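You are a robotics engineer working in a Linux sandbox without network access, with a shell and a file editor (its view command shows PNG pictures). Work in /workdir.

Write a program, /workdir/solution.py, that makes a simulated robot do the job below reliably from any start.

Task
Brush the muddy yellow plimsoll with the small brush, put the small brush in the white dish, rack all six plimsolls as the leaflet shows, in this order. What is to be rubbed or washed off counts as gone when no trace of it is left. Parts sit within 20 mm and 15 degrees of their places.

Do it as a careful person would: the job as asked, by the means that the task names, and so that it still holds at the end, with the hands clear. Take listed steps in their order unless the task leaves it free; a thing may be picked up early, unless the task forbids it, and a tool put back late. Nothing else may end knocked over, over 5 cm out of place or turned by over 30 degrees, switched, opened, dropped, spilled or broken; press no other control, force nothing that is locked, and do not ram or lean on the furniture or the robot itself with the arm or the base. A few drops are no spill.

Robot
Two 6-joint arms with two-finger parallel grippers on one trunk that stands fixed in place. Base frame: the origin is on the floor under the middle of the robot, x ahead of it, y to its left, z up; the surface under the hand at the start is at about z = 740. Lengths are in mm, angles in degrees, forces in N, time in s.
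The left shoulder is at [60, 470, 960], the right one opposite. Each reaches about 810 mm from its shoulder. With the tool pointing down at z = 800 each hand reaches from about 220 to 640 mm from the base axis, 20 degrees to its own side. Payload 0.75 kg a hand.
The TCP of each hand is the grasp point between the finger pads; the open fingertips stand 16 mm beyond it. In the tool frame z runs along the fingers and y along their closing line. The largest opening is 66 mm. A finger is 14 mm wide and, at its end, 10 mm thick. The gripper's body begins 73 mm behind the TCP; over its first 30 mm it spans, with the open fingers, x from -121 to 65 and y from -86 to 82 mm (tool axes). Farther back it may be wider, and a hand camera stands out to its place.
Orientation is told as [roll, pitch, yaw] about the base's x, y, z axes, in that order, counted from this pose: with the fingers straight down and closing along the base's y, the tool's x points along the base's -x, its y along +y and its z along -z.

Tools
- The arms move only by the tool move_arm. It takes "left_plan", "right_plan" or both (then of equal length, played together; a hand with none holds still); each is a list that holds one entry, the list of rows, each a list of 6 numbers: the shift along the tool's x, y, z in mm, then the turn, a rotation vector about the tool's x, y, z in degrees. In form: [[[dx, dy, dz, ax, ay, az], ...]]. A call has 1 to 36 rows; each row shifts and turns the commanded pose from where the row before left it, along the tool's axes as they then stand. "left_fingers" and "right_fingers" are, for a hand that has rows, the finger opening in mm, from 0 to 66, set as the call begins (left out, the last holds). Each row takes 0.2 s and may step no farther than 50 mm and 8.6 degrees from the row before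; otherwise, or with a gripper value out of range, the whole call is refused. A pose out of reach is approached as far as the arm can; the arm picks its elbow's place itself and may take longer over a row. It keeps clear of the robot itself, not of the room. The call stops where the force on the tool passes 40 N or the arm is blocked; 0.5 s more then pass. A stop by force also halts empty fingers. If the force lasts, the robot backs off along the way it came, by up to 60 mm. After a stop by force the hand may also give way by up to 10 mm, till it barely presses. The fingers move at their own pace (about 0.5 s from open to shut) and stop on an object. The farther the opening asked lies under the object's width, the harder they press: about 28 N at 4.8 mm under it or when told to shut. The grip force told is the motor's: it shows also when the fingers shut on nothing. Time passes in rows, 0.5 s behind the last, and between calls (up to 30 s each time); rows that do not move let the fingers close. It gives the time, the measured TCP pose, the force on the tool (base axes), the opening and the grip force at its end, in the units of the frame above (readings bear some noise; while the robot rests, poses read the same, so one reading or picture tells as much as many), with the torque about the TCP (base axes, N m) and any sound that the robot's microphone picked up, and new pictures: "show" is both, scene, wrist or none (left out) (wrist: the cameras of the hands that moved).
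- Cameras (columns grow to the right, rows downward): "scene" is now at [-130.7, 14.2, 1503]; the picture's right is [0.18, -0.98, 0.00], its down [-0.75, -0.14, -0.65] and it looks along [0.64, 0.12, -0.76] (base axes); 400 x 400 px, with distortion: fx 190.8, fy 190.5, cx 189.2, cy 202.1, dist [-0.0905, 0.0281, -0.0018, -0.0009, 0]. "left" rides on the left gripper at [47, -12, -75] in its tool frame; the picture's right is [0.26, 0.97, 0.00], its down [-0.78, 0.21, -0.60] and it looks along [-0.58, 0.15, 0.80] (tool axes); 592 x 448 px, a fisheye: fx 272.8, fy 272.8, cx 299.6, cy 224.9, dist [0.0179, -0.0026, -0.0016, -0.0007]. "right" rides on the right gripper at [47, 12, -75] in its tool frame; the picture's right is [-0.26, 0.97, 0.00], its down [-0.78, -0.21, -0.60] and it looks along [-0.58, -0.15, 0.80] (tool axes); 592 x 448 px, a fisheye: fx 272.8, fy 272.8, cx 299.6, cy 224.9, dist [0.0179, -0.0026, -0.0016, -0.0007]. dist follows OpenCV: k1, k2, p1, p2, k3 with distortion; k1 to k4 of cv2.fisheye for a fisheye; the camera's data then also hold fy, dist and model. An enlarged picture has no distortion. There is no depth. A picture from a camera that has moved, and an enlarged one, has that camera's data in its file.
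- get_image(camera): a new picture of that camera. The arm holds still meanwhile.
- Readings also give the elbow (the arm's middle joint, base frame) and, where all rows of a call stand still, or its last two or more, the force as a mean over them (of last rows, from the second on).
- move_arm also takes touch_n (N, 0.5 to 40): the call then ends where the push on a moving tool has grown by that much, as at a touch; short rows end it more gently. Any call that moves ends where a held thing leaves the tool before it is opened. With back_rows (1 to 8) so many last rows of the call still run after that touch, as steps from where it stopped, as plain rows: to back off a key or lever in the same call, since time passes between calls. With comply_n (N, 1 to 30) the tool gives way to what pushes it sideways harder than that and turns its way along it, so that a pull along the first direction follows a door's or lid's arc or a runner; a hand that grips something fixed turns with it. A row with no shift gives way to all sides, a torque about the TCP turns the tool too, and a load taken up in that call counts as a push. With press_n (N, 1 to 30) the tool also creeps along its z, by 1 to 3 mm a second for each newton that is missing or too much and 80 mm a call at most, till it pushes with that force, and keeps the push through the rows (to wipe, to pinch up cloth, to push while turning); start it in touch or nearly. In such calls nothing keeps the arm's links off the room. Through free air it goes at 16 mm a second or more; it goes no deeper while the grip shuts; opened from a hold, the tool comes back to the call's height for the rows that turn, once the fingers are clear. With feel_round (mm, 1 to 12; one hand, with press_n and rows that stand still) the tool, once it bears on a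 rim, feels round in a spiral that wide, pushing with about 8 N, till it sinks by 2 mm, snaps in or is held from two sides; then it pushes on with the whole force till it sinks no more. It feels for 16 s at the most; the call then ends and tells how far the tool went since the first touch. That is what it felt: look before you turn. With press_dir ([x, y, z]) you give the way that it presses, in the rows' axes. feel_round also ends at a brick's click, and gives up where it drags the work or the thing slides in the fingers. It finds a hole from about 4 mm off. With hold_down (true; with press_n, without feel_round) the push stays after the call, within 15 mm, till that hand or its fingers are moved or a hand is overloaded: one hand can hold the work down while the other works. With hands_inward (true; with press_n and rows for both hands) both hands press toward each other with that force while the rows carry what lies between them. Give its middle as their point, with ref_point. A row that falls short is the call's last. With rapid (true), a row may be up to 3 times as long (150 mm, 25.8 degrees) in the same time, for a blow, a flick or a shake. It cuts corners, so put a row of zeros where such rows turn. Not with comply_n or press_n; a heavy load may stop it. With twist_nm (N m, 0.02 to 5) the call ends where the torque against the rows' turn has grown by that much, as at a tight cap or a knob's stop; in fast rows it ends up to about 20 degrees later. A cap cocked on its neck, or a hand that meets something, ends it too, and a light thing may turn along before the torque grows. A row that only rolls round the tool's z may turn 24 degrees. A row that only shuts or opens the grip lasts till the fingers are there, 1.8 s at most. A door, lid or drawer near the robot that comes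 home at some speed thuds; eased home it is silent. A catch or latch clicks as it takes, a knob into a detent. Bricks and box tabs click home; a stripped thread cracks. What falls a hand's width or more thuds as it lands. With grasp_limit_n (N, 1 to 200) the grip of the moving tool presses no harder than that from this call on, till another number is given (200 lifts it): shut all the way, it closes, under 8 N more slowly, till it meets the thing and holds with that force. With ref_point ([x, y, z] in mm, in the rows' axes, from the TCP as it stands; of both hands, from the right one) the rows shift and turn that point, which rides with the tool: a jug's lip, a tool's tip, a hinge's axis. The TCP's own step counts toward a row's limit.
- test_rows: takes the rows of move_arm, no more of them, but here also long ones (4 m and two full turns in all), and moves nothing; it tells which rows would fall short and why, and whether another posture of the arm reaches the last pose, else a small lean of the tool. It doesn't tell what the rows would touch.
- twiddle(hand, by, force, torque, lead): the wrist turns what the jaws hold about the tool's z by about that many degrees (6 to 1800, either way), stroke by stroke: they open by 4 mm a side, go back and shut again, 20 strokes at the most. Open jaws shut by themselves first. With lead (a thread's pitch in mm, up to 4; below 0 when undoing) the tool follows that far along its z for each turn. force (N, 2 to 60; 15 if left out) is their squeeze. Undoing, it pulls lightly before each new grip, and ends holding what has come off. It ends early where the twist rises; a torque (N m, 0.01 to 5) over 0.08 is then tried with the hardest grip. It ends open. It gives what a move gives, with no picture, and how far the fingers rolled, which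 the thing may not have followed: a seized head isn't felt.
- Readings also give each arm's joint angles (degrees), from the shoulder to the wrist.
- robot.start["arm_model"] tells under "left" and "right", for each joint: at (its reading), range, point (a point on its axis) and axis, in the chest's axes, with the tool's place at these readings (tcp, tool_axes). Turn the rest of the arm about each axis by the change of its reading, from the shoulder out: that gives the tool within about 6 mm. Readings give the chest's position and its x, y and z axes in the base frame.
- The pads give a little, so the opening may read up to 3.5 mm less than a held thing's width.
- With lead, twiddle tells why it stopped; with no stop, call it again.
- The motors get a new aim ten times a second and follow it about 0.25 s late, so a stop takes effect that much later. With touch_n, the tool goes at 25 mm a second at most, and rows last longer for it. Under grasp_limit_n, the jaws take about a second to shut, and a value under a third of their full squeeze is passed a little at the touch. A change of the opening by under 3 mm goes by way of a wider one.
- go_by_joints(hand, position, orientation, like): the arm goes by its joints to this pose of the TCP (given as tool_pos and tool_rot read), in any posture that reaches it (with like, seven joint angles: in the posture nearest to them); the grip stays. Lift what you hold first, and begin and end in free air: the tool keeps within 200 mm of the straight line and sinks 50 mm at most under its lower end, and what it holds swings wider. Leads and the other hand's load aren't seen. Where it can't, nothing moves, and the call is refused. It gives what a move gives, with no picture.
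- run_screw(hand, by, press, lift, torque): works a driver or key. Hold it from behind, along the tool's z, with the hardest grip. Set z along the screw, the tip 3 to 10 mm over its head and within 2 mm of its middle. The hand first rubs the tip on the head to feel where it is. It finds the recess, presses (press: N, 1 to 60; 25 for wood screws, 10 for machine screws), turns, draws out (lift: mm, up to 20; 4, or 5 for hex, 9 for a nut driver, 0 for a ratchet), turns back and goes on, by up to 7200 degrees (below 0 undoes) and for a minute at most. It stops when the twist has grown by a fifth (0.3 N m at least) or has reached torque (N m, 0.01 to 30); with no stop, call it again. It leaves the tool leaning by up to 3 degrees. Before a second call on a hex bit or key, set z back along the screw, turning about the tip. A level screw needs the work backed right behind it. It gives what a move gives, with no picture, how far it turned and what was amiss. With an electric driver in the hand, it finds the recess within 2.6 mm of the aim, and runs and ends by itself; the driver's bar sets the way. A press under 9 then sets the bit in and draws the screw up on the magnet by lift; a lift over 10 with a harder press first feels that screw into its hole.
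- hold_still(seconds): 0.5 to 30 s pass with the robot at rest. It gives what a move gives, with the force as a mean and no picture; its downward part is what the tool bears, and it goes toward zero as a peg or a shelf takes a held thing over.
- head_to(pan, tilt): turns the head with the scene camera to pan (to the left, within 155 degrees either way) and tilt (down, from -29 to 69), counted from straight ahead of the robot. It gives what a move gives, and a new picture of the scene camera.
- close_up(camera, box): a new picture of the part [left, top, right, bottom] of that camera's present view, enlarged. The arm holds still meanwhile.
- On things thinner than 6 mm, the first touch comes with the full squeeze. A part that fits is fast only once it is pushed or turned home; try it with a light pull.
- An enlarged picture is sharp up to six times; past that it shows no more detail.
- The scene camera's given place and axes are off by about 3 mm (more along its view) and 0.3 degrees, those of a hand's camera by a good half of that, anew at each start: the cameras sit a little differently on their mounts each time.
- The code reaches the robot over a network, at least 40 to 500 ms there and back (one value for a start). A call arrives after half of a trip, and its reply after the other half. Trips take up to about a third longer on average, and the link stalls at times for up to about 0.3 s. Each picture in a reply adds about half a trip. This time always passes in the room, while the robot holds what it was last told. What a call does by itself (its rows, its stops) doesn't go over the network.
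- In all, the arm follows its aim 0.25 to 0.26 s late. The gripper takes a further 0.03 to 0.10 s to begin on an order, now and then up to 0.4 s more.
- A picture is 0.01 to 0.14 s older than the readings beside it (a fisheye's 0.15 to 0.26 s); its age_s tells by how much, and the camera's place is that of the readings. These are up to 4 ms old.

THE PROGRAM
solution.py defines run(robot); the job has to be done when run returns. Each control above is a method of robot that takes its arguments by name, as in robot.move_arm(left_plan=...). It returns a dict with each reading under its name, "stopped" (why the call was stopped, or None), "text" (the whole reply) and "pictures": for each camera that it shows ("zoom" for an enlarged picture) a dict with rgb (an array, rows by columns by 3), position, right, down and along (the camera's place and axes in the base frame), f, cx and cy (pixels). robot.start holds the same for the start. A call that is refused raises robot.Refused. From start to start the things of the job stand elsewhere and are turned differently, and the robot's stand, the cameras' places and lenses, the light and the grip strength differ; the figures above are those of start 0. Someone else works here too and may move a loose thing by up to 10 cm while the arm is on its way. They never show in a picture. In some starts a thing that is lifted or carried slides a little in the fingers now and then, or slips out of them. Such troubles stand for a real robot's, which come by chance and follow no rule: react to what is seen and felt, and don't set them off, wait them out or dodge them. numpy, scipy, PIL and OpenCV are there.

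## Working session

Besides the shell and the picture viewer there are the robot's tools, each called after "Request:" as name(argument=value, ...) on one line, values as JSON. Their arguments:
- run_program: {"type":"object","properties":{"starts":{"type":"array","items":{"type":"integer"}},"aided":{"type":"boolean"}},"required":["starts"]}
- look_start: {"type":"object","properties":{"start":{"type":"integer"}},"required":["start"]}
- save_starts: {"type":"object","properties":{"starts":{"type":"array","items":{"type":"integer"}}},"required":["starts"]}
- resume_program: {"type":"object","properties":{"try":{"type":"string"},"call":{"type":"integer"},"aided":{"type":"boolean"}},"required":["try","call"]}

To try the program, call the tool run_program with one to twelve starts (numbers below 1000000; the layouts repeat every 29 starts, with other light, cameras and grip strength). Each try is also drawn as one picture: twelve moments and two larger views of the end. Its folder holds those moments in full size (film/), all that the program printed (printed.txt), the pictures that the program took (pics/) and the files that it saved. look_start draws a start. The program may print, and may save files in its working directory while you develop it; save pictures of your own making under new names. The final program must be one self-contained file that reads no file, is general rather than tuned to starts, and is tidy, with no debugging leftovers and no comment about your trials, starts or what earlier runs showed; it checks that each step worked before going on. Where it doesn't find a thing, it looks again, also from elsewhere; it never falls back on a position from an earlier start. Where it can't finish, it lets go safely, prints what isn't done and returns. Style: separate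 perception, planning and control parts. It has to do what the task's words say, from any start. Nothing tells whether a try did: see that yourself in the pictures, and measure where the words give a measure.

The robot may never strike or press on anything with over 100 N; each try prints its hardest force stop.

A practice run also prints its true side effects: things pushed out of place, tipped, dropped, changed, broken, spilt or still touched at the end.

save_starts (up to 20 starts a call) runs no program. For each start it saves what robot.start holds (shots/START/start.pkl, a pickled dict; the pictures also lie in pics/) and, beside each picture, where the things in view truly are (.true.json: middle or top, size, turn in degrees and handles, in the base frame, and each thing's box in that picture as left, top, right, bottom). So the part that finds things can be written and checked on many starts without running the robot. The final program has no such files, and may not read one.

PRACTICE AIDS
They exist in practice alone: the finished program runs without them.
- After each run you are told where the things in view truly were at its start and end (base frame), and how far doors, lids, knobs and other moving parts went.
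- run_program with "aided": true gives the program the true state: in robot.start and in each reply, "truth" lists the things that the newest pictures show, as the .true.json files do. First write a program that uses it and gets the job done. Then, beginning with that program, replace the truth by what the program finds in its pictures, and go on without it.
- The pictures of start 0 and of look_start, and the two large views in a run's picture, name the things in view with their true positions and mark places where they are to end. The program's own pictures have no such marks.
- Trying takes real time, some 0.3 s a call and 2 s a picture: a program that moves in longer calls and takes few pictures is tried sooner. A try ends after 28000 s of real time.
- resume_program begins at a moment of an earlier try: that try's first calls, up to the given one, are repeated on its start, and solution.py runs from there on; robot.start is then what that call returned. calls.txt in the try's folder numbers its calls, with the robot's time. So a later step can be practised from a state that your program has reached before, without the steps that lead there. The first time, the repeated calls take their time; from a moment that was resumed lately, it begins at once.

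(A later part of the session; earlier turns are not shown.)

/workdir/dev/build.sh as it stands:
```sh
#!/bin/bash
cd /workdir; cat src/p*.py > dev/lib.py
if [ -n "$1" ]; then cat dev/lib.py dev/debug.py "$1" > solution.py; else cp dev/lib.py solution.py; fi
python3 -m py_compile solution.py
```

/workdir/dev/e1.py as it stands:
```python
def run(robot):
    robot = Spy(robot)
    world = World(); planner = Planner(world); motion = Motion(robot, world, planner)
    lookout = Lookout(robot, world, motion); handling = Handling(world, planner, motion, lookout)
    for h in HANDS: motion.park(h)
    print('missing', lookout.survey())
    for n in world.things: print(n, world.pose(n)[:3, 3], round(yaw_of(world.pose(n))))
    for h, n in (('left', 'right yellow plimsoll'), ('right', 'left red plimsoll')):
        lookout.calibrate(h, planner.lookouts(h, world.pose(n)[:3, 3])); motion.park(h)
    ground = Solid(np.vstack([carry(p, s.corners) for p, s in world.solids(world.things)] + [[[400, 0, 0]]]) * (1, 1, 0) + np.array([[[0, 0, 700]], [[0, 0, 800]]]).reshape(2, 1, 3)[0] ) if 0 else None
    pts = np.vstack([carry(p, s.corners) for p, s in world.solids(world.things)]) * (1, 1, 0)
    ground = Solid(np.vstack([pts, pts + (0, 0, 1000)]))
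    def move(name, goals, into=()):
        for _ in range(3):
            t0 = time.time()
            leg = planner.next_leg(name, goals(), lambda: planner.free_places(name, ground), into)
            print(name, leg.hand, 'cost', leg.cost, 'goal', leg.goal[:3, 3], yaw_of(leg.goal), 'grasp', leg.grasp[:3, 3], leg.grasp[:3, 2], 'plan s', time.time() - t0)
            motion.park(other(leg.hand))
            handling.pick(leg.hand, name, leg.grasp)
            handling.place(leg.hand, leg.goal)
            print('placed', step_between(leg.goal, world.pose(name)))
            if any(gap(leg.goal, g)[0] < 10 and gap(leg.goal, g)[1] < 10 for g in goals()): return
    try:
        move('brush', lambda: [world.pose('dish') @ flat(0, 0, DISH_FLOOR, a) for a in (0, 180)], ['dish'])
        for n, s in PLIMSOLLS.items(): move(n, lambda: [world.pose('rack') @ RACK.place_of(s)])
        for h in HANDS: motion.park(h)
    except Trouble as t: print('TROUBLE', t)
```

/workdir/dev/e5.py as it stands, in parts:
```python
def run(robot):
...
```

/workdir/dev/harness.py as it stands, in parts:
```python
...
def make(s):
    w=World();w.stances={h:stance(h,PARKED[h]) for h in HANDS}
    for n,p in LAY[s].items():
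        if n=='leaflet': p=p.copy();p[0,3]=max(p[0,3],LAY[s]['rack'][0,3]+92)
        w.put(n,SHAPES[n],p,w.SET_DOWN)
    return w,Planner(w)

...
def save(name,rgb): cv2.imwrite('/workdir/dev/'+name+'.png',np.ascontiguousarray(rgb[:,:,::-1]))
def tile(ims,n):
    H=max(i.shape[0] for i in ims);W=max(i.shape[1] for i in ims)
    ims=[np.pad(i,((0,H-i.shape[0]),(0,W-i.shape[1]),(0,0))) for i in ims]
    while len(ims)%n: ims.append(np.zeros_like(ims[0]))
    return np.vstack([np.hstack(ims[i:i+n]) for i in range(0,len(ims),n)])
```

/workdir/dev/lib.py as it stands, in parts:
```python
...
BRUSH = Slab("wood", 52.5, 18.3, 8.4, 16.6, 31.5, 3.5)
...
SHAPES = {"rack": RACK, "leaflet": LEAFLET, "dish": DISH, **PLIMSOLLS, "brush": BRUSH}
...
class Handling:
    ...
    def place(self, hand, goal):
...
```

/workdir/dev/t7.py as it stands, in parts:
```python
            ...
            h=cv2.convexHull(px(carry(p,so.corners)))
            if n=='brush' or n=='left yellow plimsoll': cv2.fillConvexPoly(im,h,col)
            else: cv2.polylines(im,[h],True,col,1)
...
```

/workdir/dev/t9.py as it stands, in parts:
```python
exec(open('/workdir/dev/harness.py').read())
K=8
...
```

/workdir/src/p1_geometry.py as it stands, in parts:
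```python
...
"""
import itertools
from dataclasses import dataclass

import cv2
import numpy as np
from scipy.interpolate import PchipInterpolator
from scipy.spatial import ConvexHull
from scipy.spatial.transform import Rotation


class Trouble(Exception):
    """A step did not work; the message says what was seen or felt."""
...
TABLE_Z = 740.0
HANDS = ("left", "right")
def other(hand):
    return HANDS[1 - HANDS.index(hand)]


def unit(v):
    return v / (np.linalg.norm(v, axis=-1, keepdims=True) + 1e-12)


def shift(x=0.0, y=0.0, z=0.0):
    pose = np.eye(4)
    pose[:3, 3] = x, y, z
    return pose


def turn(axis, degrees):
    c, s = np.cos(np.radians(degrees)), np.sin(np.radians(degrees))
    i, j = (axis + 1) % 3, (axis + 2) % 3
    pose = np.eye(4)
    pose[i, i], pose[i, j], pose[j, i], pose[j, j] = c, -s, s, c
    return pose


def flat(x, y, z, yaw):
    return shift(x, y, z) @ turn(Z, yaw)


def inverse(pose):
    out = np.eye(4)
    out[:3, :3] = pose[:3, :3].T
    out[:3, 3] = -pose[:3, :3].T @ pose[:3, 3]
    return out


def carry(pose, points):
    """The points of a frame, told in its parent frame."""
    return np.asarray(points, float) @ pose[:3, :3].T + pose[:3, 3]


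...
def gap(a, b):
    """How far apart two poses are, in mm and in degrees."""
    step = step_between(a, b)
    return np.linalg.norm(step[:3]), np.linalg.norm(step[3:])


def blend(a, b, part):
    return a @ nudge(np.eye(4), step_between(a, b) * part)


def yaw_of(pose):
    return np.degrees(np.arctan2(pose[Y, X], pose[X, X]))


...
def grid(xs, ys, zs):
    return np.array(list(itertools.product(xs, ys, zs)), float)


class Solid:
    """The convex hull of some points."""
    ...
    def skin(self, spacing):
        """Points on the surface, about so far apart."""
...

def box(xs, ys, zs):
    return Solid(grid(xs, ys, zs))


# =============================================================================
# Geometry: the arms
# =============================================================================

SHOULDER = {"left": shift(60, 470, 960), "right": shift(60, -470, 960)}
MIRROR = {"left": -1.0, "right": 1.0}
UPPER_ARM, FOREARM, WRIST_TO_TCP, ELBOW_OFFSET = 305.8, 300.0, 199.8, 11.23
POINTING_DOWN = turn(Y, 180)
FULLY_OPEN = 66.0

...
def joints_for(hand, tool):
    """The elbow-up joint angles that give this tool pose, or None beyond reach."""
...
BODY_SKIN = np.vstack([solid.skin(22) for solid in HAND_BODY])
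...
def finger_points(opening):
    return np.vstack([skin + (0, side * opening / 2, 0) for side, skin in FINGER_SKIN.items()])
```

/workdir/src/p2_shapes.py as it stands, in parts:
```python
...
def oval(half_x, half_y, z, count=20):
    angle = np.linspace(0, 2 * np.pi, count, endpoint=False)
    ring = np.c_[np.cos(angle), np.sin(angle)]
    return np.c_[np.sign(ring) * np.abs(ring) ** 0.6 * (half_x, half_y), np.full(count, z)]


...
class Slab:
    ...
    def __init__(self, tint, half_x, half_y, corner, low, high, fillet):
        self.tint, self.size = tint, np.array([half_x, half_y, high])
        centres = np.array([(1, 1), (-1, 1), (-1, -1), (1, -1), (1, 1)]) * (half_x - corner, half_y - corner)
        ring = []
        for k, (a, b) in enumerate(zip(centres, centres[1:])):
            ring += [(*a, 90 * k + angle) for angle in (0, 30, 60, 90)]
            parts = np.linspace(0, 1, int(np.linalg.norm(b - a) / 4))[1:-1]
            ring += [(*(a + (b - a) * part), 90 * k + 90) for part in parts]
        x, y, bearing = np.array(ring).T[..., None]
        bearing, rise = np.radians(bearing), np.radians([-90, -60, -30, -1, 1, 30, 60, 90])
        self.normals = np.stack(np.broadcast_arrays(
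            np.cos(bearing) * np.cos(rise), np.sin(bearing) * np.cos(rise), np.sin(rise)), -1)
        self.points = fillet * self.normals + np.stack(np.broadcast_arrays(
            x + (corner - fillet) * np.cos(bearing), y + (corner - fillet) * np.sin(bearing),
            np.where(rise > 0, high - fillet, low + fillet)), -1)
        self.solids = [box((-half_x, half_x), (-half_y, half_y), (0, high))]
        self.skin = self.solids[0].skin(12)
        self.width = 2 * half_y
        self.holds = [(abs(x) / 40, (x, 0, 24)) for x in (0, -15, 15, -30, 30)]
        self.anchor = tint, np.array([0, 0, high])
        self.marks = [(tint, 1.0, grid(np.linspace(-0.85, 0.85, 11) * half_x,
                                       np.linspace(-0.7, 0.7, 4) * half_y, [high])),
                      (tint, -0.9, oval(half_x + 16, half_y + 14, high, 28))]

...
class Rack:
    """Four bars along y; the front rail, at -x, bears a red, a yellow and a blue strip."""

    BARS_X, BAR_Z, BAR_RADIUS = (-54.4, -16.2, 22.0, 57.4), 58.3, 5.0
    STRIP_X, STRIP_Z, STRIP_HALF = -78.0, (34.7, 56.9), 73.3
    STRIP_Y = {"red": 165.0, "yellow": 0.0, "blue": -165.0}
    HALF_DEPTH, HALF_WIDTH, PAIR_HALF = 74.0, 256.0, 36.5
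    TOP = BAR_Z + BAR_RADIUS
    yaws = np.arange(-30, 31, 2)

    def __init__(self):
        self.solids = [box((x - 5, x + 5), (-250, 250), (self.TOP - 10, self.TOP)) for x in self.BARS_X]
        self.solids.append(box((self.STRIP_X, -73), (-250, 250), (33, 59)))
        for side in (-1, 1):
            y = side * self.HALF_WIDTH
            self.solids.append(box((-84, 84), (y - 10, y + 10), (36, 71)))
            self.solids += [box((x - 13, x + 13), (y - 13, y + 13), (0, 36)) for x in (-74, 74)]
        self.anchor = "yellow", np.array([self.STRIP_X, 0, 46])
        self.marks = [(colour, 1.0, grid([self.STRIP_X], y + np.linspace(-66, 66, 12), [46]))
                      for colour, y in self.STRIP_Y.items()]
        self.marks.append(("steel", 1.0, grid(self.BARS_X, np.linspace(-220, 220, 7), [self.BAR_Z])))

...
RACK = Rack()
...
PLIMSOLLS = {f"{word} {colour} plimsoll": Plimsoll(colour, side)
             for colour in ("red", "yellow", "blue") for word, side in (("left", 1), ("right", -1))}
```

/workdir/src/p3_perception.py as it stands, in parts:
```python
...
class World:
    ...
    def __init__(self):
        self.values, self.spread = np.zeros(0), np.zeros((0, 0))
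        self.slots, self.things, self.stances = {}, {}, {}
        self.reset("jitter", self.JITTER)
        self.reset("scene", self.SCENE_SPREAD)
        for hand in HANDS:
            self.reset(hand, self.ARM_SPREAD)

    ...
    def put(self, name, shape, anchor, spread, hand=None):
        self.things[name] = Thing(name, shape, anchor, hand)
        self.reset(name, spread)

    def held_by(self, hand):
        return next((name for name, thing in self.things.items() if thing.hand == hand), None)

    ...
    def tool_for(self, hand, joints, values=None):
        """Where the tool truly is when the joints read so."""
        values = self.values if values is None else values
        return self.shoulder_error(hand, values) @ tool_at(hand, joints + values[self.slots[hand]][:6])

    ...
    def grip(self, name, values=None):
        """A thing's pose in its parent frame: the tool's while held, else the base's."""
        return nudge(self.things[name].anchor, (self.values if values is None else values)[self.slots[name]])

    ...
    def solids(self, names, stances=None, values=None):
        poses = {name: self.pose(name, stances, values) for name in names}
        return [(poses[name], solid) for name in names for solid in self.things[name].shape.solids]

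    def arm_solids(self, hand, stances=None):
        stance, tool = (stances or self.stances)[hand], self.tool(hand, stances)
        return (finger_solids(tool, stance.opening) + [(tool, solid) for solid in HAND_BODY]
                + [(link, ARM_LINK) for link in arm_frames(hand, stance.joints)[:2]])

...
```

View /workdir/dev/m.png

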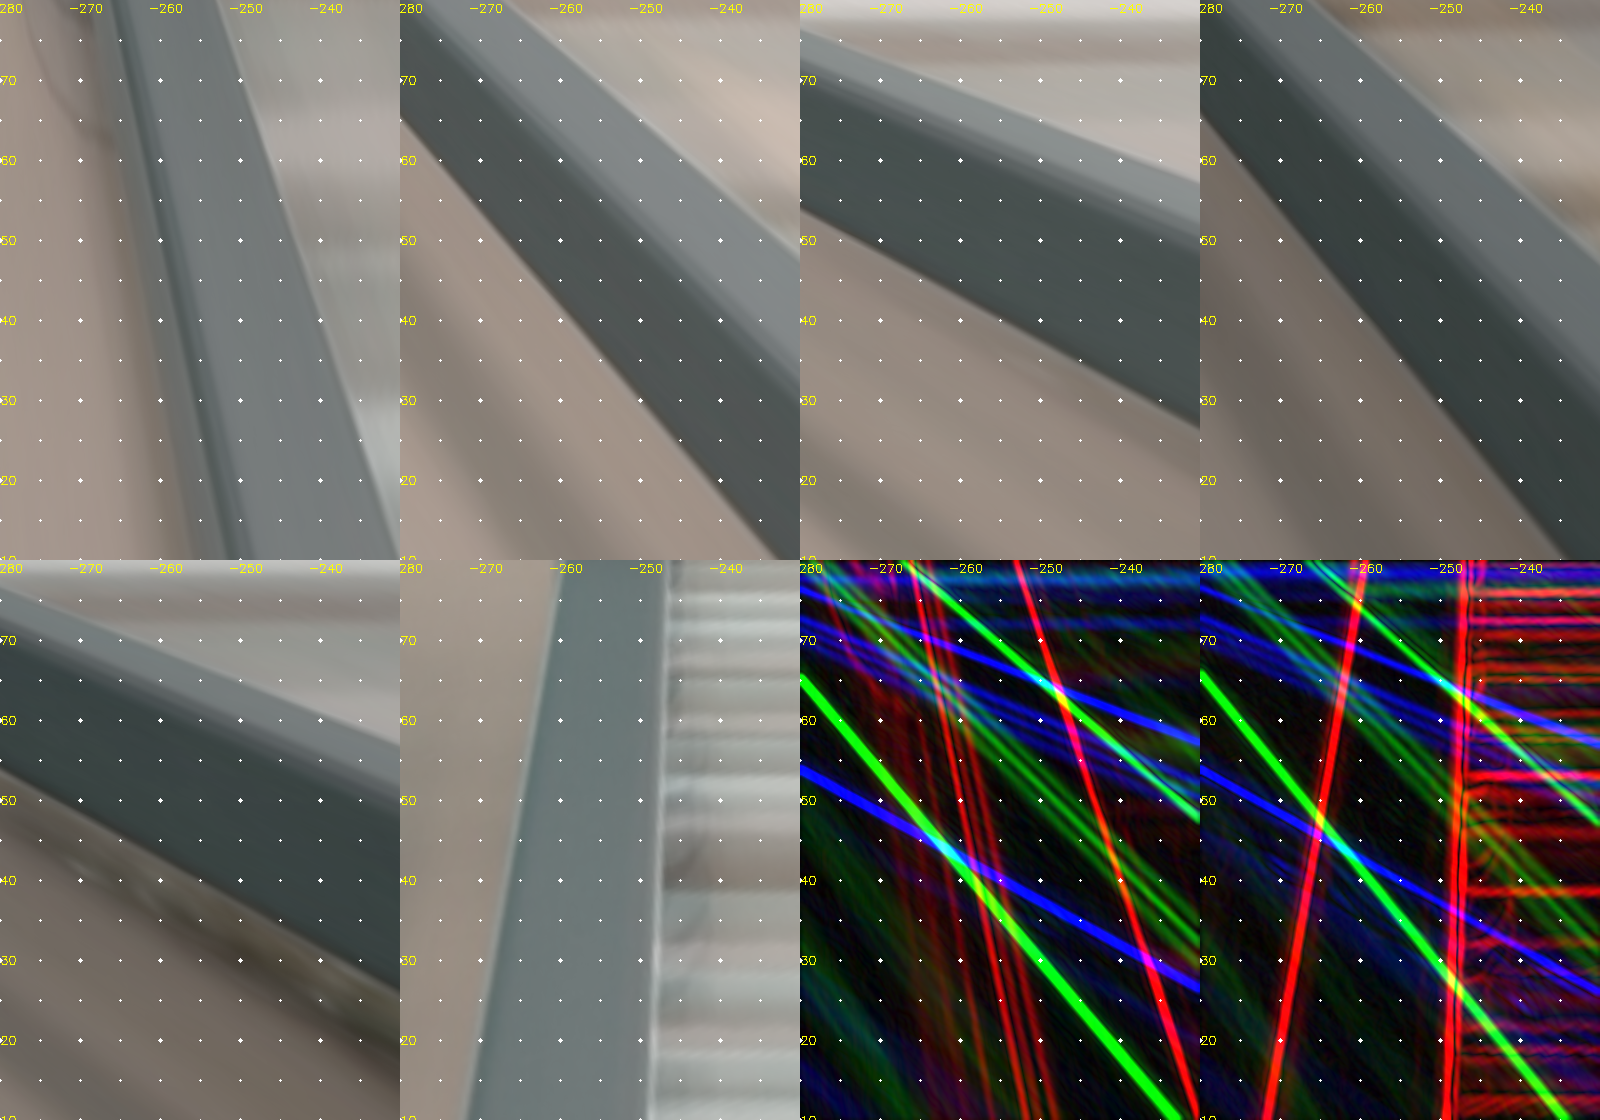

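```bash
cd /workdir && mkdir -p bak && cp -r src bak/src_ctx2 && python3 - <<'E'
import re
p='src/p1_geometry.py'; s=open(p).read()
s=s.replace('''import itertools
from dataclasses import dataclass

import cv2
import numpy as np
from scipy.interpolate import PchipInterpolator
''','''import itertools
from dataclasses import dataclass
from functools import reduce

import cv2
import numpy as np
from numpy.lib.stride_tricks import sliding_window_view
from scipy import ndimage
from scipy.interpolate import PchipInterpolator
''')
s=s.replace('''def box(xs, ys, zs):
    return Solid(grid(xs, ys, zs))
''','''def box(xs, ys, zs):
    return Solid(grid(xs, ys, zs))


def compass(count):
    """Unit vectors evenly round the circle."""
    angle = np.linspace(0, 2 * np.pi, count, endpoint=False)
    return np.c_[np.cos(angle), np.sin(angle)]


def prism(outline, zs):
    return Solid([(x, y, z) for x, y in outline for z in zs])
''')
open(p,'w').write(s)
p='src/p2_shapes.py'; s=open(p).read()
s=s.replace('''    angle = np.linspace(0, 2 * np.pi, count, endpoint=False)
    ring = np.c_[np.cos(angle), np.sin(angle)]
''','''    ring = compass(count)
''')
s=s.replace("HALF_DEPTH, HALF_WIDTH, PAIR_HALF = 74.0, 256.0, 36.5","HALF_DEPTH, HALF_WIDTH, PAIR_HALF = 74.0, 255.3, 36.5")
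s=s.replace('''        self.solids = [box((x - 5, x + 5), (-250, 250), (self.TOP - 10, self.TOP)) for x in self.BARS_X]
        self.solids.append(box((self.STRIP_X, -73), (-250, 250), (33, 59)))
        for side in (-1, 1):
            y = side * self.HALF_WIDTH
            self.solids.append(box((-84, 84), (y - 10, y + 10), (36, 71)))
            self.solids += [box((x - 13, x + 13), (y - 13, y + 13), (0, 36)) for x in (-74, 74)]
''','''        self.solids = [Solid([(x + a, y, self.BAR_Z + b) for a, b in compass(8) * 5.2 for y in (-250, 250)])
                       for x in self.BARS_X]
        self.solids.append(box((self.STRIP_X, -72), (-250, 250), (33, 59)))
        for y in (-self.HALF_WIDTH, self.HALF_WIDTH):
            self.solids.append(box((-70, 70), (y - 7.5, y + 7.5), (43, 64)))
            self.solids += [prism(compass(8) * radius + (x, y), (0, height))
                            for x in (-self.HALF_DEPTH, self.HALF_DEPTH) for radius, height in ((10.5, 69), (13.5, 7))]
''')
s=s.replace("self.holds = [(abs(x) / 40, (x, 0, 24)) for x in (0, -15, 15, -30, 30)]","self.holds = [((x / 24) ** 2, (x, 0, 24)) for x in (0, -15, 15, -30, 30, -40, 40)]")
open(p,'w').write(s)
E
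cat > src/p4_planning.py <<'E'

# =============================================================================
# Planning: grasps, places and paths
# =============================================================================

JOINT_LOW = np.array([-170, -90, 30, -130, 18, -170])
JOINT_HIGH = np.array([170, 66, 160, 130, 120, 170])
LEANS = (0, 10, -10, 20, -20, 30, -30, 40, -40)
HOVER = 70.0
PLAY = 16.0         # by how much the fingers are wider than what they come down on
PARKED = {"left": shift(250, 600, 1080) @ POINTING_DOWN, "right": shift(250, -560, 1080) @ POINTING_DOWN}


def raised(pose, height):
    return shift(z=height) @ pose


def hand_points(opening):
    return np.vstack([finger_points(opening), BODY_SKIN])


def grasps_of(shape, leans=LEANS):
    """(cost, tool pose in the thing's frame): across its width, leaning along its length."""
    grasps = [(cost + (lean / 25) ** 2, shift(*point) @ turn(Y, lean) @ turn(Z, flip) @ POINTING_DOWN)
              for cost, point in shape.holds for lean in leans for flip in (0, 180)]
    return [(cost, grasp) for cost, grasp in grasps
            if min(solid.distance(carry(grasp, BODY_SKIN)).min() for solid in shape.solids) > 6]


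class Obstacles:
    """A snapshot of placed solids above the table."""

    def __init__(self, parts):
        self.parts = [(inverse(pose), solid) for pose, solid in parts]
        corners = [carry(pose, solid.corners) for pose, solid in parts]
        self.low = np.array([c.min(0) for c in corners]).reshape(-1, 3)
        self.high = np.array([c.max(0) for c in corners]).reshape(-1, 3)

    def distance(self, pose, points, enough=30.0):
        """The least distance of the placed points from any solid, up to what is enough."""
        points = carry(pose, points)
        low, high, least = self.low - enough, self.high + enough, enough
        for k in np.flatnonzero(((low < points.max(0)) & (high > points.min(0))).all(1)):
            back, solid = self.parts[k]
            near = points[((points > low[k]) & (points < high[k])).all(1)]
            least = solid.distance(carry(back, near)).min(initial=least)
        return least

    def clearance(self, pose, points, enough=30.0):
        """The same, and from the table, whose level is known better."""
        return min(self.distance(pose, points, enough), 2 * ((points @ pose[Z, :3]).min() + pose[Z, 3] - TABLE_Z))


@dataclass
class Place:
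    """A pose for a thing, in the frame of the thing that it goes on or into."""
    base: str
    pose: np.ndarray
    cost: float = 0.0
    stroke: float = 0.0     # how far the thing is to be moved to and fro there, along its length

    def where(self, world):
        return world.pose(self.base) @ self.pose


@dataclass
class Leg:
    """One hand takes a thing, with the tool at `grasp` in the thing's frame, to a goal or to a stop on the way."""
    hand: str
    grasp: np.ndarray
    place: Place
    cost: float
    final: bool


class Planner:
    def __init__(self, world):
        self.world = world

    def obstacles(self, but=(), arm=None):
        parts = self.world.solids([name for name in self.world.things if name not in but])
        return Obstacles(parts + (self.world.arm_solids(arm) if arm else []))

    def reach(self, hand, tool):
        """The joint readings for a tool pose, or None where the arm would be near a limit."""
        joints = self.world.joints_for(hand, tool)
        return joints if joints is not None and (joints > JOINT_LOW).all() and (joints < JOINT_HIGH).all() else None

    # ---- grasps

    def strain(self, hand, tool):
        """A cost for being at a pose and above it with a stretched arm; infinite out of reach."""
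        low = self.reach(hand, tool)
        high = None if low is None else self.reach(hand, raised(tool, HOVER))
        if high is None or abs(high - low).max() > 45:
            return np.inf
        return sum(np.interp(q[2], (30, 50), (1, 0)) + np.interp(q[4], (18, 35), (1, 0)) for q in (low, high)) / 2

    @staticmethod
    def tightness(tool, points, obstacles):
        """A cost for coming down to a pose with open fingers; infinite where the hand would touch."""
        room = 12.0
        for height in (0, 20, 40):
            room = obstacles.clearance(raised(tool, height), points, room)
            if room <= 2:
                return np.inf
        return ((12 - room) / 4) ** 2

    def options(self, name):
        """(cost, hand, grasp) for each way to hold a thing; the first is the present one, if it is held."""
        thing = self.world.things[name]
        present = [(0, thing.hand, inverse(self.world.grip(name)))] if thing.hand else []
        return present + [(cost, hand, grasp) for cost, grasp in grasps_of(thing.shape) for hand in HANDS]

    def costs(self, name, options, pose, obstacles, wanted=None):
        """The cost of each option, or of the wanted ones, with the thing at a pose."""
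        points = hand_points(self.world.things[name].shape.width + PLAY)
        costs = np.full(len(options), np.inf)
        for k in range(len(options)) if wanted is None else np.flatnonzero(wanted):
            cost, hand, grasp = options[k]
            costs[k] = cost / 2 + self.strain(hand, pose @ grasp)
            if np.isfinite(costs[k]):
                costs[k] += self.tightness(pose @ grasp, points, obstacles)
        return costs

    def taking(self, name, options):
        """The cost of each option with the thing where it is."""
        if self.world.things[name].hand:
            return np.r_[0, np.full(len(options) - 1, np.inf)]
        return self.costs(name, options, self.world.pose(name), self.obstacles([name]))

    def leaving(self, name, options, place, wanted=None):
        """The cost of each option with the thing at a place."""
        obstacles = self.obstacles([name] if place.base == "rack" else [name, place.base])
        poses = [place.where(self.world) @ shift(x=end) for end in {-place.stroke, place.stroke}]
        return place.cost + np.max([self.costs(name, options, pose, obstacles, wanted) for pose in poses], axis=0)

    def next_leg(self, name, goals):
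        """The first leg of the cheapest way to one of the goals: straight there, or by way of a stop."""
        def cheapest(costs, place, final):
            k = np.argmin(costs)
            return Leg(*options[k][1:], place, costs[k], final)

        options = self.options(name)
        taking = self.taking(name, options)
        leaving = [self.leaving(name, options, goal) for goal in goals]
        best = min((cheapest(taking + costs, goal, True) for costs, goal in zip(leaving, goals)),
                   key=lambda leg: leg.cost)
        leaving = np.min(leaving, axis=0)
        least = taking.min() + leaving.min() + 3
        for stop in self.free_places(name) if best.cost > max(least, 5) else ():
            if best.cost < least + 2 * stop.cost + 1:
                break
            there = self.leaving(name, options, stop, np.minimum(taking, leaving) < best.cost - 3)
            leg = cheapest(taking + there + (there + leaving).min() + 3, stop, False)
            best = min(best, leg, key=lambda leg: leg.cost)
        return best

    # ---- free places

    def free_places(self, name):
        """Roomy places between the arms, on the table or on the rack, the best first."""
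        shape, rack, ground = self.world.things[name].shape, self.world.pose("rack"), self.world.ground
        obstacles, places = self.obstacles([name]), []
        for x, y, yaw in grid(np.arange(200, 600, 25), np.arange(-200, 201, 25), np.arange(-180, 180, 22.5)):
            pose = flat(x, y, TABLE_Z, yaw)
            if ground.distance(carry(pose, shape.skin)).max() < 0:
                room = min(obstacles.distance(raised(pose, height), shape.skin, 28) for height in (0, 40))
                if room > 12:
                    places.append(Place("rack", inverse(rack) @ pose, (28 - room) / 28 + abs(y) / 400))
        beside = self.obstacles([name, "rack"])
        for y, yaw, flip in grid(np.arange(-200, 201, 25), (-40, -20, 0, 20, 40), (0, 180)):
            pose = flat(0, y, RACK.TOP, yaw + flip)
            if name in PLIMSOLLS and abs((rack @ pose)[Y, 3]) < 120 and beside.distance(rack @ pose, shape.skin) > 20:
                places.append(Place("rack", pose, 1 + abs(yaw) / 80))
        return sorted(places, key=lambda place: place.cost)

    # ---- paths

    def lifted(self, hand, tool, height, drawn_in):
        """Joints for the tool at least so high and drawn in towards the shoulder, further if need be."""
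        inward = unit((SHOULDER[hand][:3, 3] - tool[:3, 3]) * (1, 1, 0))
        for far in np.arange(drawn_in, drawn_in + 160, 20):
            joints = self.reach(hand, shift(*inward * far) @ raised(tool, max(0, height - tool[Z, 3])))
            if joints is not None:
                return joints
        return None

    def line(self, hand, goal):
        """Joint waypoints that take the tool straight to a pose."""
        start = self.world.tool(hand)
        far, turned = gap(start, goal)
        parts = np.linspace(0, 1, int(max(far / 10, turned / 4)) + 2)[1:]
        path = [self.world.joints_for(hand, blend(start, goal, part)) for part in parts]
        if any(joints is None for joints in path):
            raise Trouble(f"the {hand} hand can't reach that far")
        return path

    def route(self, hand, goal, opening):
        """Joint waypoints that take the hand and its load to a pose, clear of everything."""
        world, held = self.world, self.world.held_by(hand)
        start, first, last = world.tool(hand), world.stances[hand].joints, self.reach(hand, goal)
        if last is None:
            raise Trouble(f"the {hand} hand can't reach that far")
        points = hand_points(opening)
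        if held:
            points = np.vstack([points, carry(world.grip(held), world.things[held].shape.skin)])
        obstacles = self.obstacles([held], other(hand))
        ends = [(tool[:3, 3], obstacles.clearance(tool, points) - 3) for tool in (start, goal)]

        def spare(path):
            least = np.inf
            for a, b in zip([first] + path, path):
                for joints in np.linspace(a, b, int((abs(b - a) / (2, 2, 2, 5, 4, 6)).max()) + 2)[1:]:
                    tool = world.tool_for(hand, joints)
                    needed = min(22, *(room + np.linalg.norm(tool[:3, 3] - end) / 8 for end, room in ends))
                    least = min(least, obstacles.clearance(tool, points) - needed)
                    if least < -12:
                        return least
            return least

        paths = [[last]]
        for drawn_in, height in itertools.product((0, 70, 150), (870, 910, 950, 1000, 1060)):
            out, back = (self.lifted(hand, tool, height, drawn_in) for tool in (start, goal))
            paths += [[joints for joints in via if joints is not None] + [last] for via in ([out], [back], [out, back])]
        best, most = None, -12
        for path in paths:
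            room = spare(path)
            if room >= 0:
                return path
            if room > most:
                best, most = path, room
        if best is None:
            raise Trouble(f"no clear path was found for the {hand} hand")
        return best

    def lookouts(self, hand, point):
        """Tool poses from which the hand's camera sees a point, each from another side."""
        towards = (point - SHOULDER[hand][:3, 3]) * (1, 1, 0)
        bearing = np.degrees(np.arctan2(towards[Y], towards[X]))
        spot = SHOULDER[hand][:3, 3] + unit(towards) * np.clip(np.linalg.norm(towards) - 60, 300, 500)
        return [flat(spot[X], spot[Y], height, bearing + yaw) @ POINTING_DOWN
                for height, yaw in ((960, 0), (925, 50), (925, -50))]

E
cat > src/p4b_pushing.py <<'E'

# =============================================================================
# Planning: pushing a thing to where the fingers have room to take it
# =============================================================================

class Chart:
    """Distances to the obstacles on a lattice round a spot on the table, to try many positions at once."""

    CELL, SPAN, MARGIN, LEVELS, FAR = 2.0, 66, 110, 130, 14.0

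    def __init__(self, frame, parts):
        self.frame = frame
        across = np.arange(-self.SPAN - self.MARGIN, self.SPAN + self.MARGIN + 1, dtype=np.float32) * self.CELL
        axes = across, across, np.arange(self.LEVELS, dtype=np.float32) * self.CELL
        field = np.full([len(axis) for axis in axes], self.FAR, np.float32)
        for pose, solid in parts:
            corners = carry(inverse(frame) @ pose, solid.corners)
            cut = tuple(slice(*np.searchsorted(axis, (low - self.FAR, high + self.FAR)))
                        for axis, low, high in zip(axes, corners.min(0), corners.max(0)))
            x, y, z = np.ix_(*(axis[part] for axis, part in zip(axes, cut)))
            faces = (solid.faces @ inverse(pose) @ frame).astype(np.float32)
            field[cut] = np.minimum(field[cut], reduce(np.maximum, (a * x + b * y + d + c * z for a, b, c, d in faces)))
        self.field = np.ascontiguousarray(np.moveaxis(field.clip(-self.FAR) * 4, 2, 0).round(), np.int8)
        self.from_above = np.minimum.accumulate(self.field[::-1])[::-1]
        self.stations = np.stack(np.meshgrid(*[across[self.MARGIN:-self.MARGIN]] * 2, [0], indexing="ij"), -1)[:, :, 0]

    def room(self, points, field):
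        """The clearance of the points, when shifted to each station."""
        x, y, z = np.round(points / self.CELL).astype(int).T
        inside = (np.maximum(abs(x), abs(y)) <= self.MARGIN) & (z < self.LEVELS)
        windows = sliding_window_view(field, self.stations.shape[:2], axis=(1, 2))
        return windows[z[inside].clip(0), x[inside] + self.MARGIN, y[inside] + self.MARGIN].min(0) / np.float32(4)

    def reaches(self, tool):
        """Whether an arm is long enough for a tool pose, when shifted to each station."""
        wrist = carry(raised(tool, HOVER / 2), (0, 0, -WRIST_TO_TCP))
        shoulders = carry(inverse(self.frame), [SHOULDER[hand][:3, 3] for hand in HANDS]) - wrist
        x, y = self.stations[:, :1, X], self.stations[:1, :, Y]
        return reduce(np.logical_or, ((x - a) ** 2 + (y - b) ** 2 + c ** 2 < 585 ** 2 for a, b, c in shoulders))

    def cells(self, xy):
        return tuple(np.clip(np.round(xy / self.CELL).astype(int) + self.SPAN, 0, 2 * self.SPAN).T)


@dataclass
class Push:
    """The tool comes down at `start`, goes to `end`, and rises from `leave`; the thing should end at `outcome`."""
    hand: str
    opening: float
    start: np.ndarray
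    end: np.ndarray
    leave: np.ndarray
    outcome: np.ndarray


class PushPlanner:
    """Tries thousands of straight fingertip pushes in a model of sliding, a few pushes ahead.

    A state is the thing's x, y and turn (radians) in the chart's frame; points of the plane are complex.
    """

    TURNS, STEP, STEPS, TOUCH_Z, FRICTION = 48, 3.0, 28, 31.0, 0.7
    LOST = 400.0

    def __init__(self, planner, name):
        world = planner.world
        self.planner, self.shape, self.random = planner, world.things[name].shape, np.random.default_rng(0)
        frame = flat(*world.pose(name)[:2, 3], TABLE_Z, yaw_of(world.pose("rack")))
        self.chart = Chart(frame, world.solids([key for key in world.things if key != name]))
        self.state = np.array([0, 0, np.radians(yaw_of(inverse(frame) @ world.pose(name)))])
        self.sides = compass(24) @ (1, 1j)
        self.bounds = (self.shape.skin[:, :2] @ compass(24).T).max(0)
        self.gyration = 0.75 * self.bounds.max()
        self.map_attitudes()
        self.map_prospects(world.ground)

    def map_attitudes(self):
        """Ways to hold the hand: where each can be, and the outlines of its fingers at the thing's height."""
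        self.attitudes, tips, rooms = [], [], []
        leans = [(X, 0)] + list(itertools.product((X, Y), (-45, -30, -15, 15, 30, 45)))
        for (axis, lean), yaw, opening, low in itertools.product(leans, (0, 90, 180, 270), (0, 20, 57), (6, 18)):
            tool = turn(axis, lean) @ turn(Z, yaw) @ POINTING_DOWN
            tool = raised(tool, low - carry(tool, finger_points(opening))[:, Z].min())
            points, fingers = carry(tool, hand_points(opening)), np.split(carry(tool, finger_points(opening)), 2)
            grazes = any(abs(finger[:, Z].min() - self.TOUCH_Z) < 7 for finger in fingers)
            within = self.chart.reaches(tool)
            if within.any() and not grazes and carry(tool, BODY_SKIN)[:, Z].min() > 52:
                self.attitudes.append((tool, opening, abs(lean) / 15))
                rooms.append([np.where(within, self.chart.room(points, field), 0)
                              for field in (self.chart.from_above, self.chart.field)])
                lows = [np.vstack([finger[finger[:, Z] < self.TOUCH_Z, :2]] or []) for finger in fingers]
                tips.append([low[np.argmax(low @ compass(8).T, 0)] @ (1, 1j) if len(low) else np.full(8, 1e4 + 0j)
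                             for low in lows])
        self.tips, (self.room_above, self.room_beside) = np.array(tips), np.moveaxis(rooms, 1, 0)

    def map_prospects(self, ground):
        """For each state: the thing's clearance, and how far it would have to slide to be taken with ease."""
        chart, points = self.chart, hand_points(self.shape.width + PLAY)
        on_table = ground.distance(carry(chart.frame, chart.stations)) < 15
        on_table[[0, -1]] = on_table[:, [0, -1]] = False
        grasps, fits, prospects = grasps_of(self.shape, (0, -25, 25)), [], []
        for yaw in np.arange(self.TURNS) * 360 / self.TURNS:
            fits.append(np.where(on_table, chart.room(carry(turn(Z, yaw), self.shape.skin), chart.field), -chart.FAR))
            prospect = self.LOST
            for cost, grasp in grasps:
                tool = turn(Z, yaw) @ grasp
                room = chart.room(carry(tool, points), chart.from_above)
                prospect = np.minimum(prospect, np.where(chart.reaches(tool) & (room > 4),
                                                         3 * (cost + chart.FAR - room), self.LOST))
            prospects.append(prospect[::3, ::3])
        self.fits = np.array(fits)
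        free = ndimage.maximum_filter(self.fits, (1, 3, 3))[:, ::3, ::3] > -1
        steps = (np.moveaxis(np.indices((3, 3, 3)), 0, -1) - 1) * (2 * np.pi * self.gyration / self.TURNS, 6, 6)
        prospect = np.array(prospects)
        for _ in range(40):
            prospect = ndimage.grey_erosion(np.where(free, prospect, self.LOST),
                                            structure=-np.linalg.norm(steps, axis=-1), mode="wrap")
        self.prospect = ndimage.gaussian_filter(np.minimum(prospect, ndimage.minimum_filter(prospect, 5) + 30), 0.8,
                                                mode="wrap")

    def look_up(self, at, angle):
        """The clearance and the prospect of states."""
        turns, cells = angle * self.TURNS / (2 * np.pi), self.chart.cells(np.c_[at.real, at.imag])
        return (self.fits[(np.round(turns).astype(int) % self.TURNS, *cells)],
                ndimage.map_coordinates(self.prospect, [turns, *np.divide(cells, 3)], order=1, mode="grid-wrap"))

    def nearest(self, tips):
        """Of each row of points in the thing's frame, the one nearest to it: point, distance, outward normal."""
        heights = (tips[..., None] * self.sides.conj()).real - self.bounds
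        rows, first = np.arange(len(tips)), heights.max(-1).argmin(-1)
        return tips[rows, first], heights[rows, first].max(-1), self.sides[heights[rows, first].argmax(-1)]

    def sample(self, state, count=5000):
        """Pushes that begin just clear of the thing: attitude, start, direction, and the gap at the start."""
        at, spin = state[X] + 1j * state[Y], np.exp(1j * state[2])
        around = (self.random.uniform(-1, 1, (100 * count, 2)) * (self.bounds[[0, 6]] + 55)) @ (1, 1j)
        start = np.round((at + spin * around) / self.chart.CELL) * self.chart.CELL
        attitude = self.random.integers(len(self.attitudes), size=len(start))
        room = self.room_above[(attitude, *self.chart.cells(np.c_[start.real, start.imag]))]
        keep = np.flatnonzero((room > 2) & (np.maximum(abs(start.real), abs(start.imag)) < 130))
        keep = keep[np.argsort(self.random.random(len(keep)) * room[keep])][:12 * count]
        attitude, start = attitude[keep], start[keep]
        _, clear, outward = self.nearest((self.tips[attitude].reshape(-1, 16) + start[:, None] - at) / spin)
        bearing = np.angle(-outward * spin) + self.random.uniform(-0.9, 0.9, len(start))
        way = np.exp(1j * np.round(bearing / (np.pi / 8)) * np.pi / 8)
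        keep = np.flatnonzero((clear > 2) & (clear < 9))[:count]
        return attitude[keep], start[keep], way[keep], clear[keep]

    def yielding(self, tips, way):
        """How a thing shifts and turns, in its own frame, to get out of the way of a finger."""
        point, clear, outward = self.nearest(tips)
        lever, inward = 1j * point, -outward
        force = (way - lever * (way * lever.conj()).real / (self.gyration ** 2 + abs(lever) ** 2)) / inward
        force = inward * (1 + 1j * np.clip(force.imag / np.maximum(force.real, 1e-3), -self.FRICTION, self.FRICTION))
        spin = (force * lever.conj()).real / self.gyration ** 2
        amount = np.maximum(-clear, 0) / np.maximum(((force + lever * spin) / inward).real, 0.4)
        return force * amount, spin * amount

    def outcomes(self, state):
        """Rows of: cost, prospect, the state reached, attitude, start (x, y), direction (radians), length."""
        attitude, start, way, clear = self.sample(state)
        at, angle = np.full(len(start), state[X] + 1j * state[Y]), np.full(len(start), state[2])
        room = self.room_above[(attitude, *self.chart.cells(np.c_[start.real, start.imag]))]
        risk = np.array([cost for _, _, cost in self.attitudes])[attitude] + 2 * np.maximum(6 - clear, 0)
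        least, alive, rows = np.minimum(self.look_up(at, angle)[0] - 1, 0.5), np.ones(len(start), bool), []
        for length in self.STEP * np.arange(1, self.STEPS + 1):
            hand = start + way * length
            for finger in (0, 1):
                spin = np.exp(1j * angle)
                moved, turned = self.yielding((self.tips[attitude, finger] + (hand - at)[:, None]) / spin[:, None],
                                              way / spin)
                at, angle = at + moved * spin, angle + turned
            room = np.minimum(room, self.room_beside[(attitude, *self.chart.cells(np.c_[hand.real, hand.imag]))])
            fits, prospect = self.look_up(at, angle)
            alive &= (room > 2) & (fits > least) & (np.maximum(abs(hand.real), abs(hand.imag)) < 130)
            swing = abs(angle - state[2]) * self.gyration
            cost = 4 + risk + 2.5 * np.maximum(7 - room, 0) + length / 12 + swing / 6
            rows.append(np.c_[cost, prospect, at.real, at.imag, angle, attitude, start.real, start.imag, np.angle(way),
                              0 * cost + length][alive & (abs(at - state[X] - 1j * state[Y]) + swing > 10)])
        return np.vstack(rows)

    def push_for(self, row):
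        """The Push that a row of outcomes stands for, or None if no arm can make it."""
        frame, (tool, opening, _) = self.chart.frame, self.attitudes[int(row[5])]
        spots = row[6:8] + np.arange(0, row[9] + 1, self.STEP)[:, None] * (np.cos(row[8]), np.sin(row[8]))
        can_rise = np.flatnonzero(self.room_above[(int(row[5]), *self.chart.cells(spots[:-2]))] > 2)
        start, end, leave = (frame @ shift(*spots[k]) @ tool for k in (0, -1, can_rise.max(initial=0)))
        strain, hand = min((self.planner.strain(hand, start) + self.planner.strain(hand, end), hand) for hand in HANDS)
        outcome = frame @ flat(*row[2:4], 0, np.degrees(row[4]))
        return Push(hand, opening, start, end, leave, outcome) if np.isfinite(strain) else None

    def plan(self, depth=3, breadth=6):
        """The first push of the most promising series."""
        beam, best = [(0.0, self.state, None)], (np.inf, None)
        for _ in range(depth):
            ahead = []
            for spent, state, first in beam:
                rows, kept = self.outcomes(state), []
                for row in rows[np.argsort(rows[:, 0] / 3 + rows[:, 1])][:4000]:
                    differs = all(np.linalg.norm((row[2:5] - k) * (1, 1, self.gyration)) > 14 for k in kept)
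                    push = self.push_for(row) if differs and len(kept) < breadth else None
                    if push:
                        kept.append(row[2:5])
                        ahead.append((spent + row[0], row[2:5], first or push, row[1]))
            ahead.sort(key=lambda node: node[0] / 3 + node[3])
            if ahead and ahead[0][0] / 3 + ahead[0][3] < best[0]:
                best = ahead[0][0] / 3 + ahead[0][3], ahead[0][2]
                print('   plan', best[0], ahead[0][0], ahead[0][3], ahead[0][1])
            if not ahead or ahead[0][3] < 12:
                break
            beam = [node[:3] for node in ahead[:breadth]]
        return best[1]
E
python3 - <<'E'
p='/workdir/src/p3_perception.py'; s=open(p).read()
s=s.replace('''        self.slots, self.things, self.stances = {}, {}, {}
''','''        self.slots, self.things, self.stances = {}, {}, {}
        self.ground = None
''')
s=s.replace('''    def held_by(self, hand):
''','''    def note_ground(self):
        """The table is known to reach as far as things stand on it."""
        corners = np.vstack([carry(pose, solid.corners) for pose, solid in self.solids(self.things)])
        self.ground = prism(corners[:, :2], (0, 2 * TABLE_Z))

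    def held_by(self, hand):
''')
open(p,'w').write(s)
p='/workdir/dev/harness.py'; s=open(p).read()
s=s.replace("    return w,Planner(w)","    w.note_ground()\n    return w,Planner(w)")
open(p,'w').write(s)
E
mv src/p4_planning.py src/p4a_planning.py
./dev/build.sh && cat > dev/t10.py <<'E'
exec(open('/workdir/dev/harness.py').read())
def draw(w,name,p,pose0):
    S=1.6;c=pose0[:2,3]
    im=np.full((400,440,3),255,np.uint8)
    def px(q): return np.c_[220-(q[:,1]-c[1])*S,200-(q[:,0]-c[0])*S].astype(np.int32)
    for n in w.things:
        for q,so in w.solids([n]): cv2.polylines(im,[cv2.convexHull(px(carry(q,so.corners)))],True,(200,100,0) if n==name else (90,90,90),1)
    if p:
        for so in w.things[name].shape.solids: cv2.polylines(im,[cv2.convexHull(px(carry(p.outcome,so.corners)))],True,(0,160,0),1)
        for t,col in ((p.start,(0,0,255)),(p.end,(255,0,255))):
            for f in np.split(carry(t,finger_points(p.opening)),2):
                for h,th in ((31,2),(64,1)):
                    if (f[:,2]<740+h).sum()>2: cv2.polylines(im,[cv2.convexHull(px(f[f[:,2]<740+h]))],True,col,th)
    return im
ims=[]
for a in sys.argv[1:]:
    s=int(a.rstrip('ybm'))
    name={'y':'right yellow plimsoll','b':'right blue plimsoll','m':'left yellow plimsoll'}.get(a[-1],'brush')
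    w,pl=make(s);pose0=w.pose(name)
    for k in range(6):
        c=pl.taking(name,pl.options(name)).min()
        print(s,k,'taking',c)
        if c<3: break
        t0=time.time();pp=PushPlanner(pl,name);t1=time.time();p=pp.plan();print('  times',t1-t0,time.time()-t1,len(pp.attitudes))
        im=draw(w,name,p,pose0);cv2.putText(im,f'{a} {k} '+(f'{p.hand} o{p.opening} z{(p.start[:3,2]).round(2)}' if p else ''),(3,14),0,.45,(0,0,0));ims.append(im)
        if not p: break
        w.put(name,SHAPES[name],p.outcome,w.SET_DOWN)
save('m',tile(ims,4))
E
OMP_NUM_THREADS=1 python3 dev/t10.py 0 25 20 28 6 7
```

```text
0 0 taking inf
   plan 6.722534478139433 15.9010418070303 1.4221872091293335 [ 19.5 -33.3   0.5]
  times 28.46852707862854 3.649474620819092 132
0 1 taking 0.08000000000000002
25 0 taking inf
   plan 13.359744774455558 27.574529847963845 4.168234825134277 [-35.  -15.1  -1. ]
  times 26.97811007499695 3.567976474761963 132
25 1 taking 0.2753125
20 0 taking inf
   plan 13.784348199076884 16.072430697999692 8.426871299743652 [ 36.8 -11.3   0.6]
  times 27.500460863113403 2.826972007751465 132
20 1 taking 1.098670506418397
28 0 taking inf
   plan 2.9894075789997565 8.754692792579409 0.07117664813995361 [-12.9 -31.5   0.1]
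  times 25.38912796974182 3.2162580490112305 132
28 1 taking 0.0
6 0 taking inf
   plan 15.683848417308962 16.89043246658753 10.053704261779785 [ 41.1 -13.    0.5]
  times 23.843966007232666 3.146307945251465 132
6 1 taking 1.174961822106203
7 0 taking 6.203063989043167
   plan 13.759953227833602 15.999331614958328 8.42684268951416 [ 46.3 -17.3   0.4]
  times 25.017579317092896 2.852743625640869 132
7 1 taking 0.14506124203559584
```

View /workdir/dev/m.png

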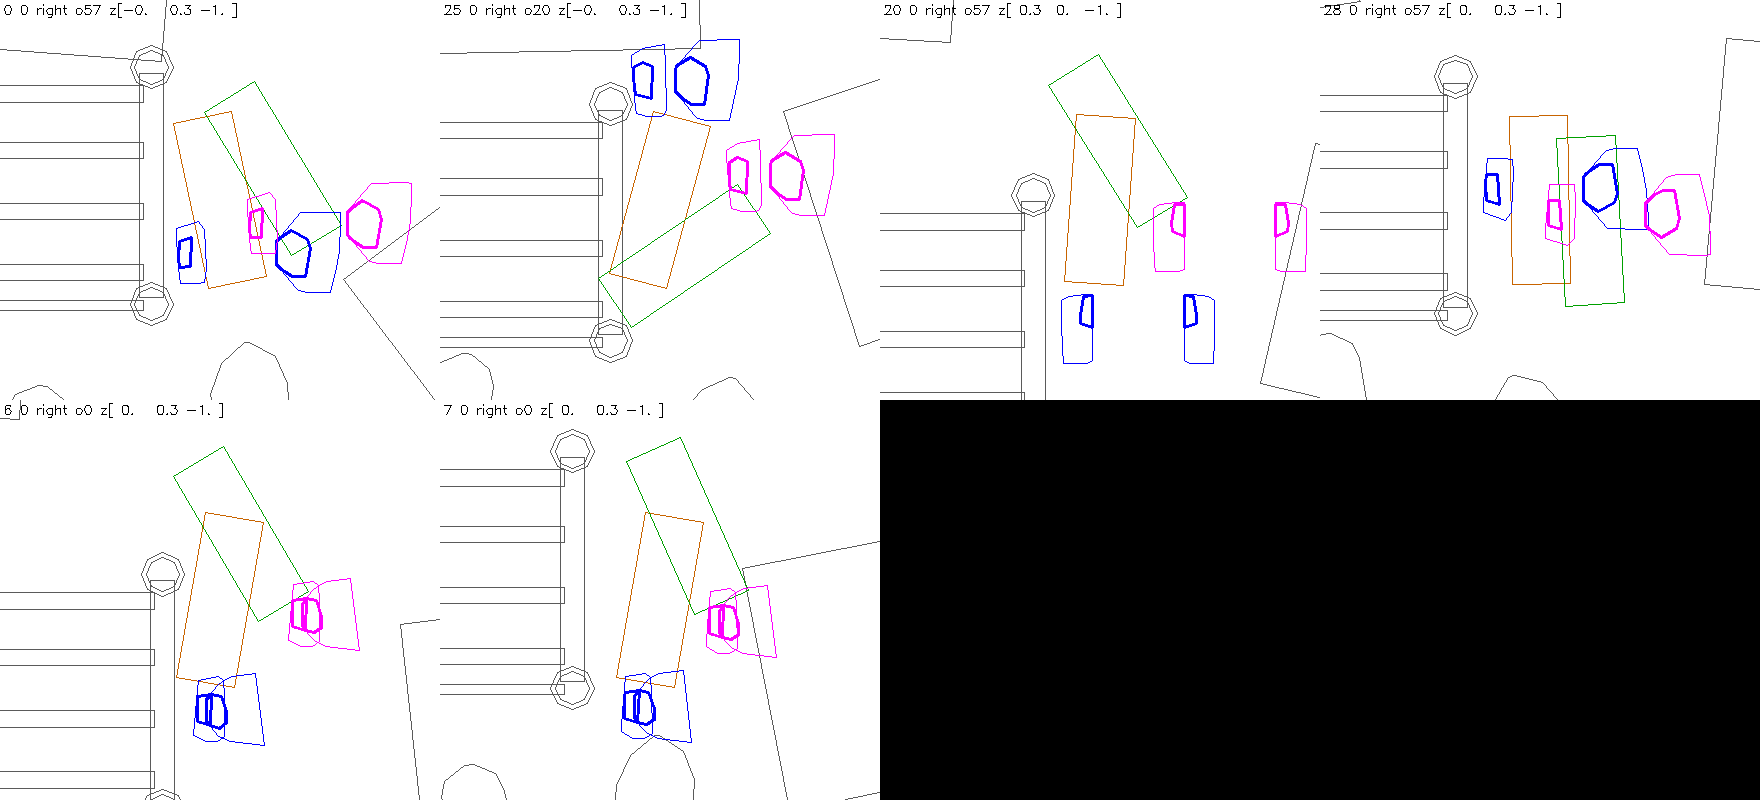

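```bash
cd /workdir && cat > dev/t11.py <<'E'
exec(open('/workdir/dev/harness.py').read())
import cProfile,pstats
w,pl=make(0)
print(len(BODY_SKIN),len(finger_points(0)),len(BRUSH.skin),len(PLIMSOLLS['left red plimsoll'].skin),[len(s.faces) for s in PLIMSOLLS['left red plimsoll'].solids])
cProfile.run("pp=PushPlanner(pl,'brush');pp.plan()",'/tmp/p')
pstats.Stats('/tmp/p').sort_stats('tottime').print_stats(10)
E
OMP_NUM_THREADS=1 python3 dev/t11.py | cut -c1-150
```

```text
352 522 146 224 [52, 55]
   plan 6.722534478139433 15.9010418070303 1.4221872091293335 [ 19.5 -33.3   0.5]
Mon Dec 21 12:12:06 2026    /tmp/p

         458585 function calls (458580 primitive calls) in 25.192 seconds

   Ordered by: internal time
   List reduced from 276 to 10 due to restriction <10>

   ncalls  tottime  percall  cumtime  percall filename:lineno(function)
     2328   12.451    0.005   18.307    0.008 <string>:1093(room)
     6515    5.656    0.001    5.656    0.001 {method 'reduce' of 'numpy.ufunc' objects}
       57    1.756    0.031    2.274    0.040 <string>:1193(nearest)
     6984    0.624    0.000    0.624    0.000 <string>:1105(<genexpr>)
        1    0.399    0.399   18.212   18.212 <string>:1162(map_prospects)
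       40    0.379    0.009    0.379    0.009 {built-in method scipy.ndimage._nd_image.min_or_max_filter}
     7992    0.279    0.000    0.305    0.000 <string>:70(carry)
        1    0.268    0.268    0.268    0.268 {built-in method numpy.ascontiguousarray}
    27274    0.201    0.000    0.476    0.000 <string>:1266(<genexpr>)
      820    0.200    0.000    0.200    0.000 <string>:1088(<genexpr>)
```

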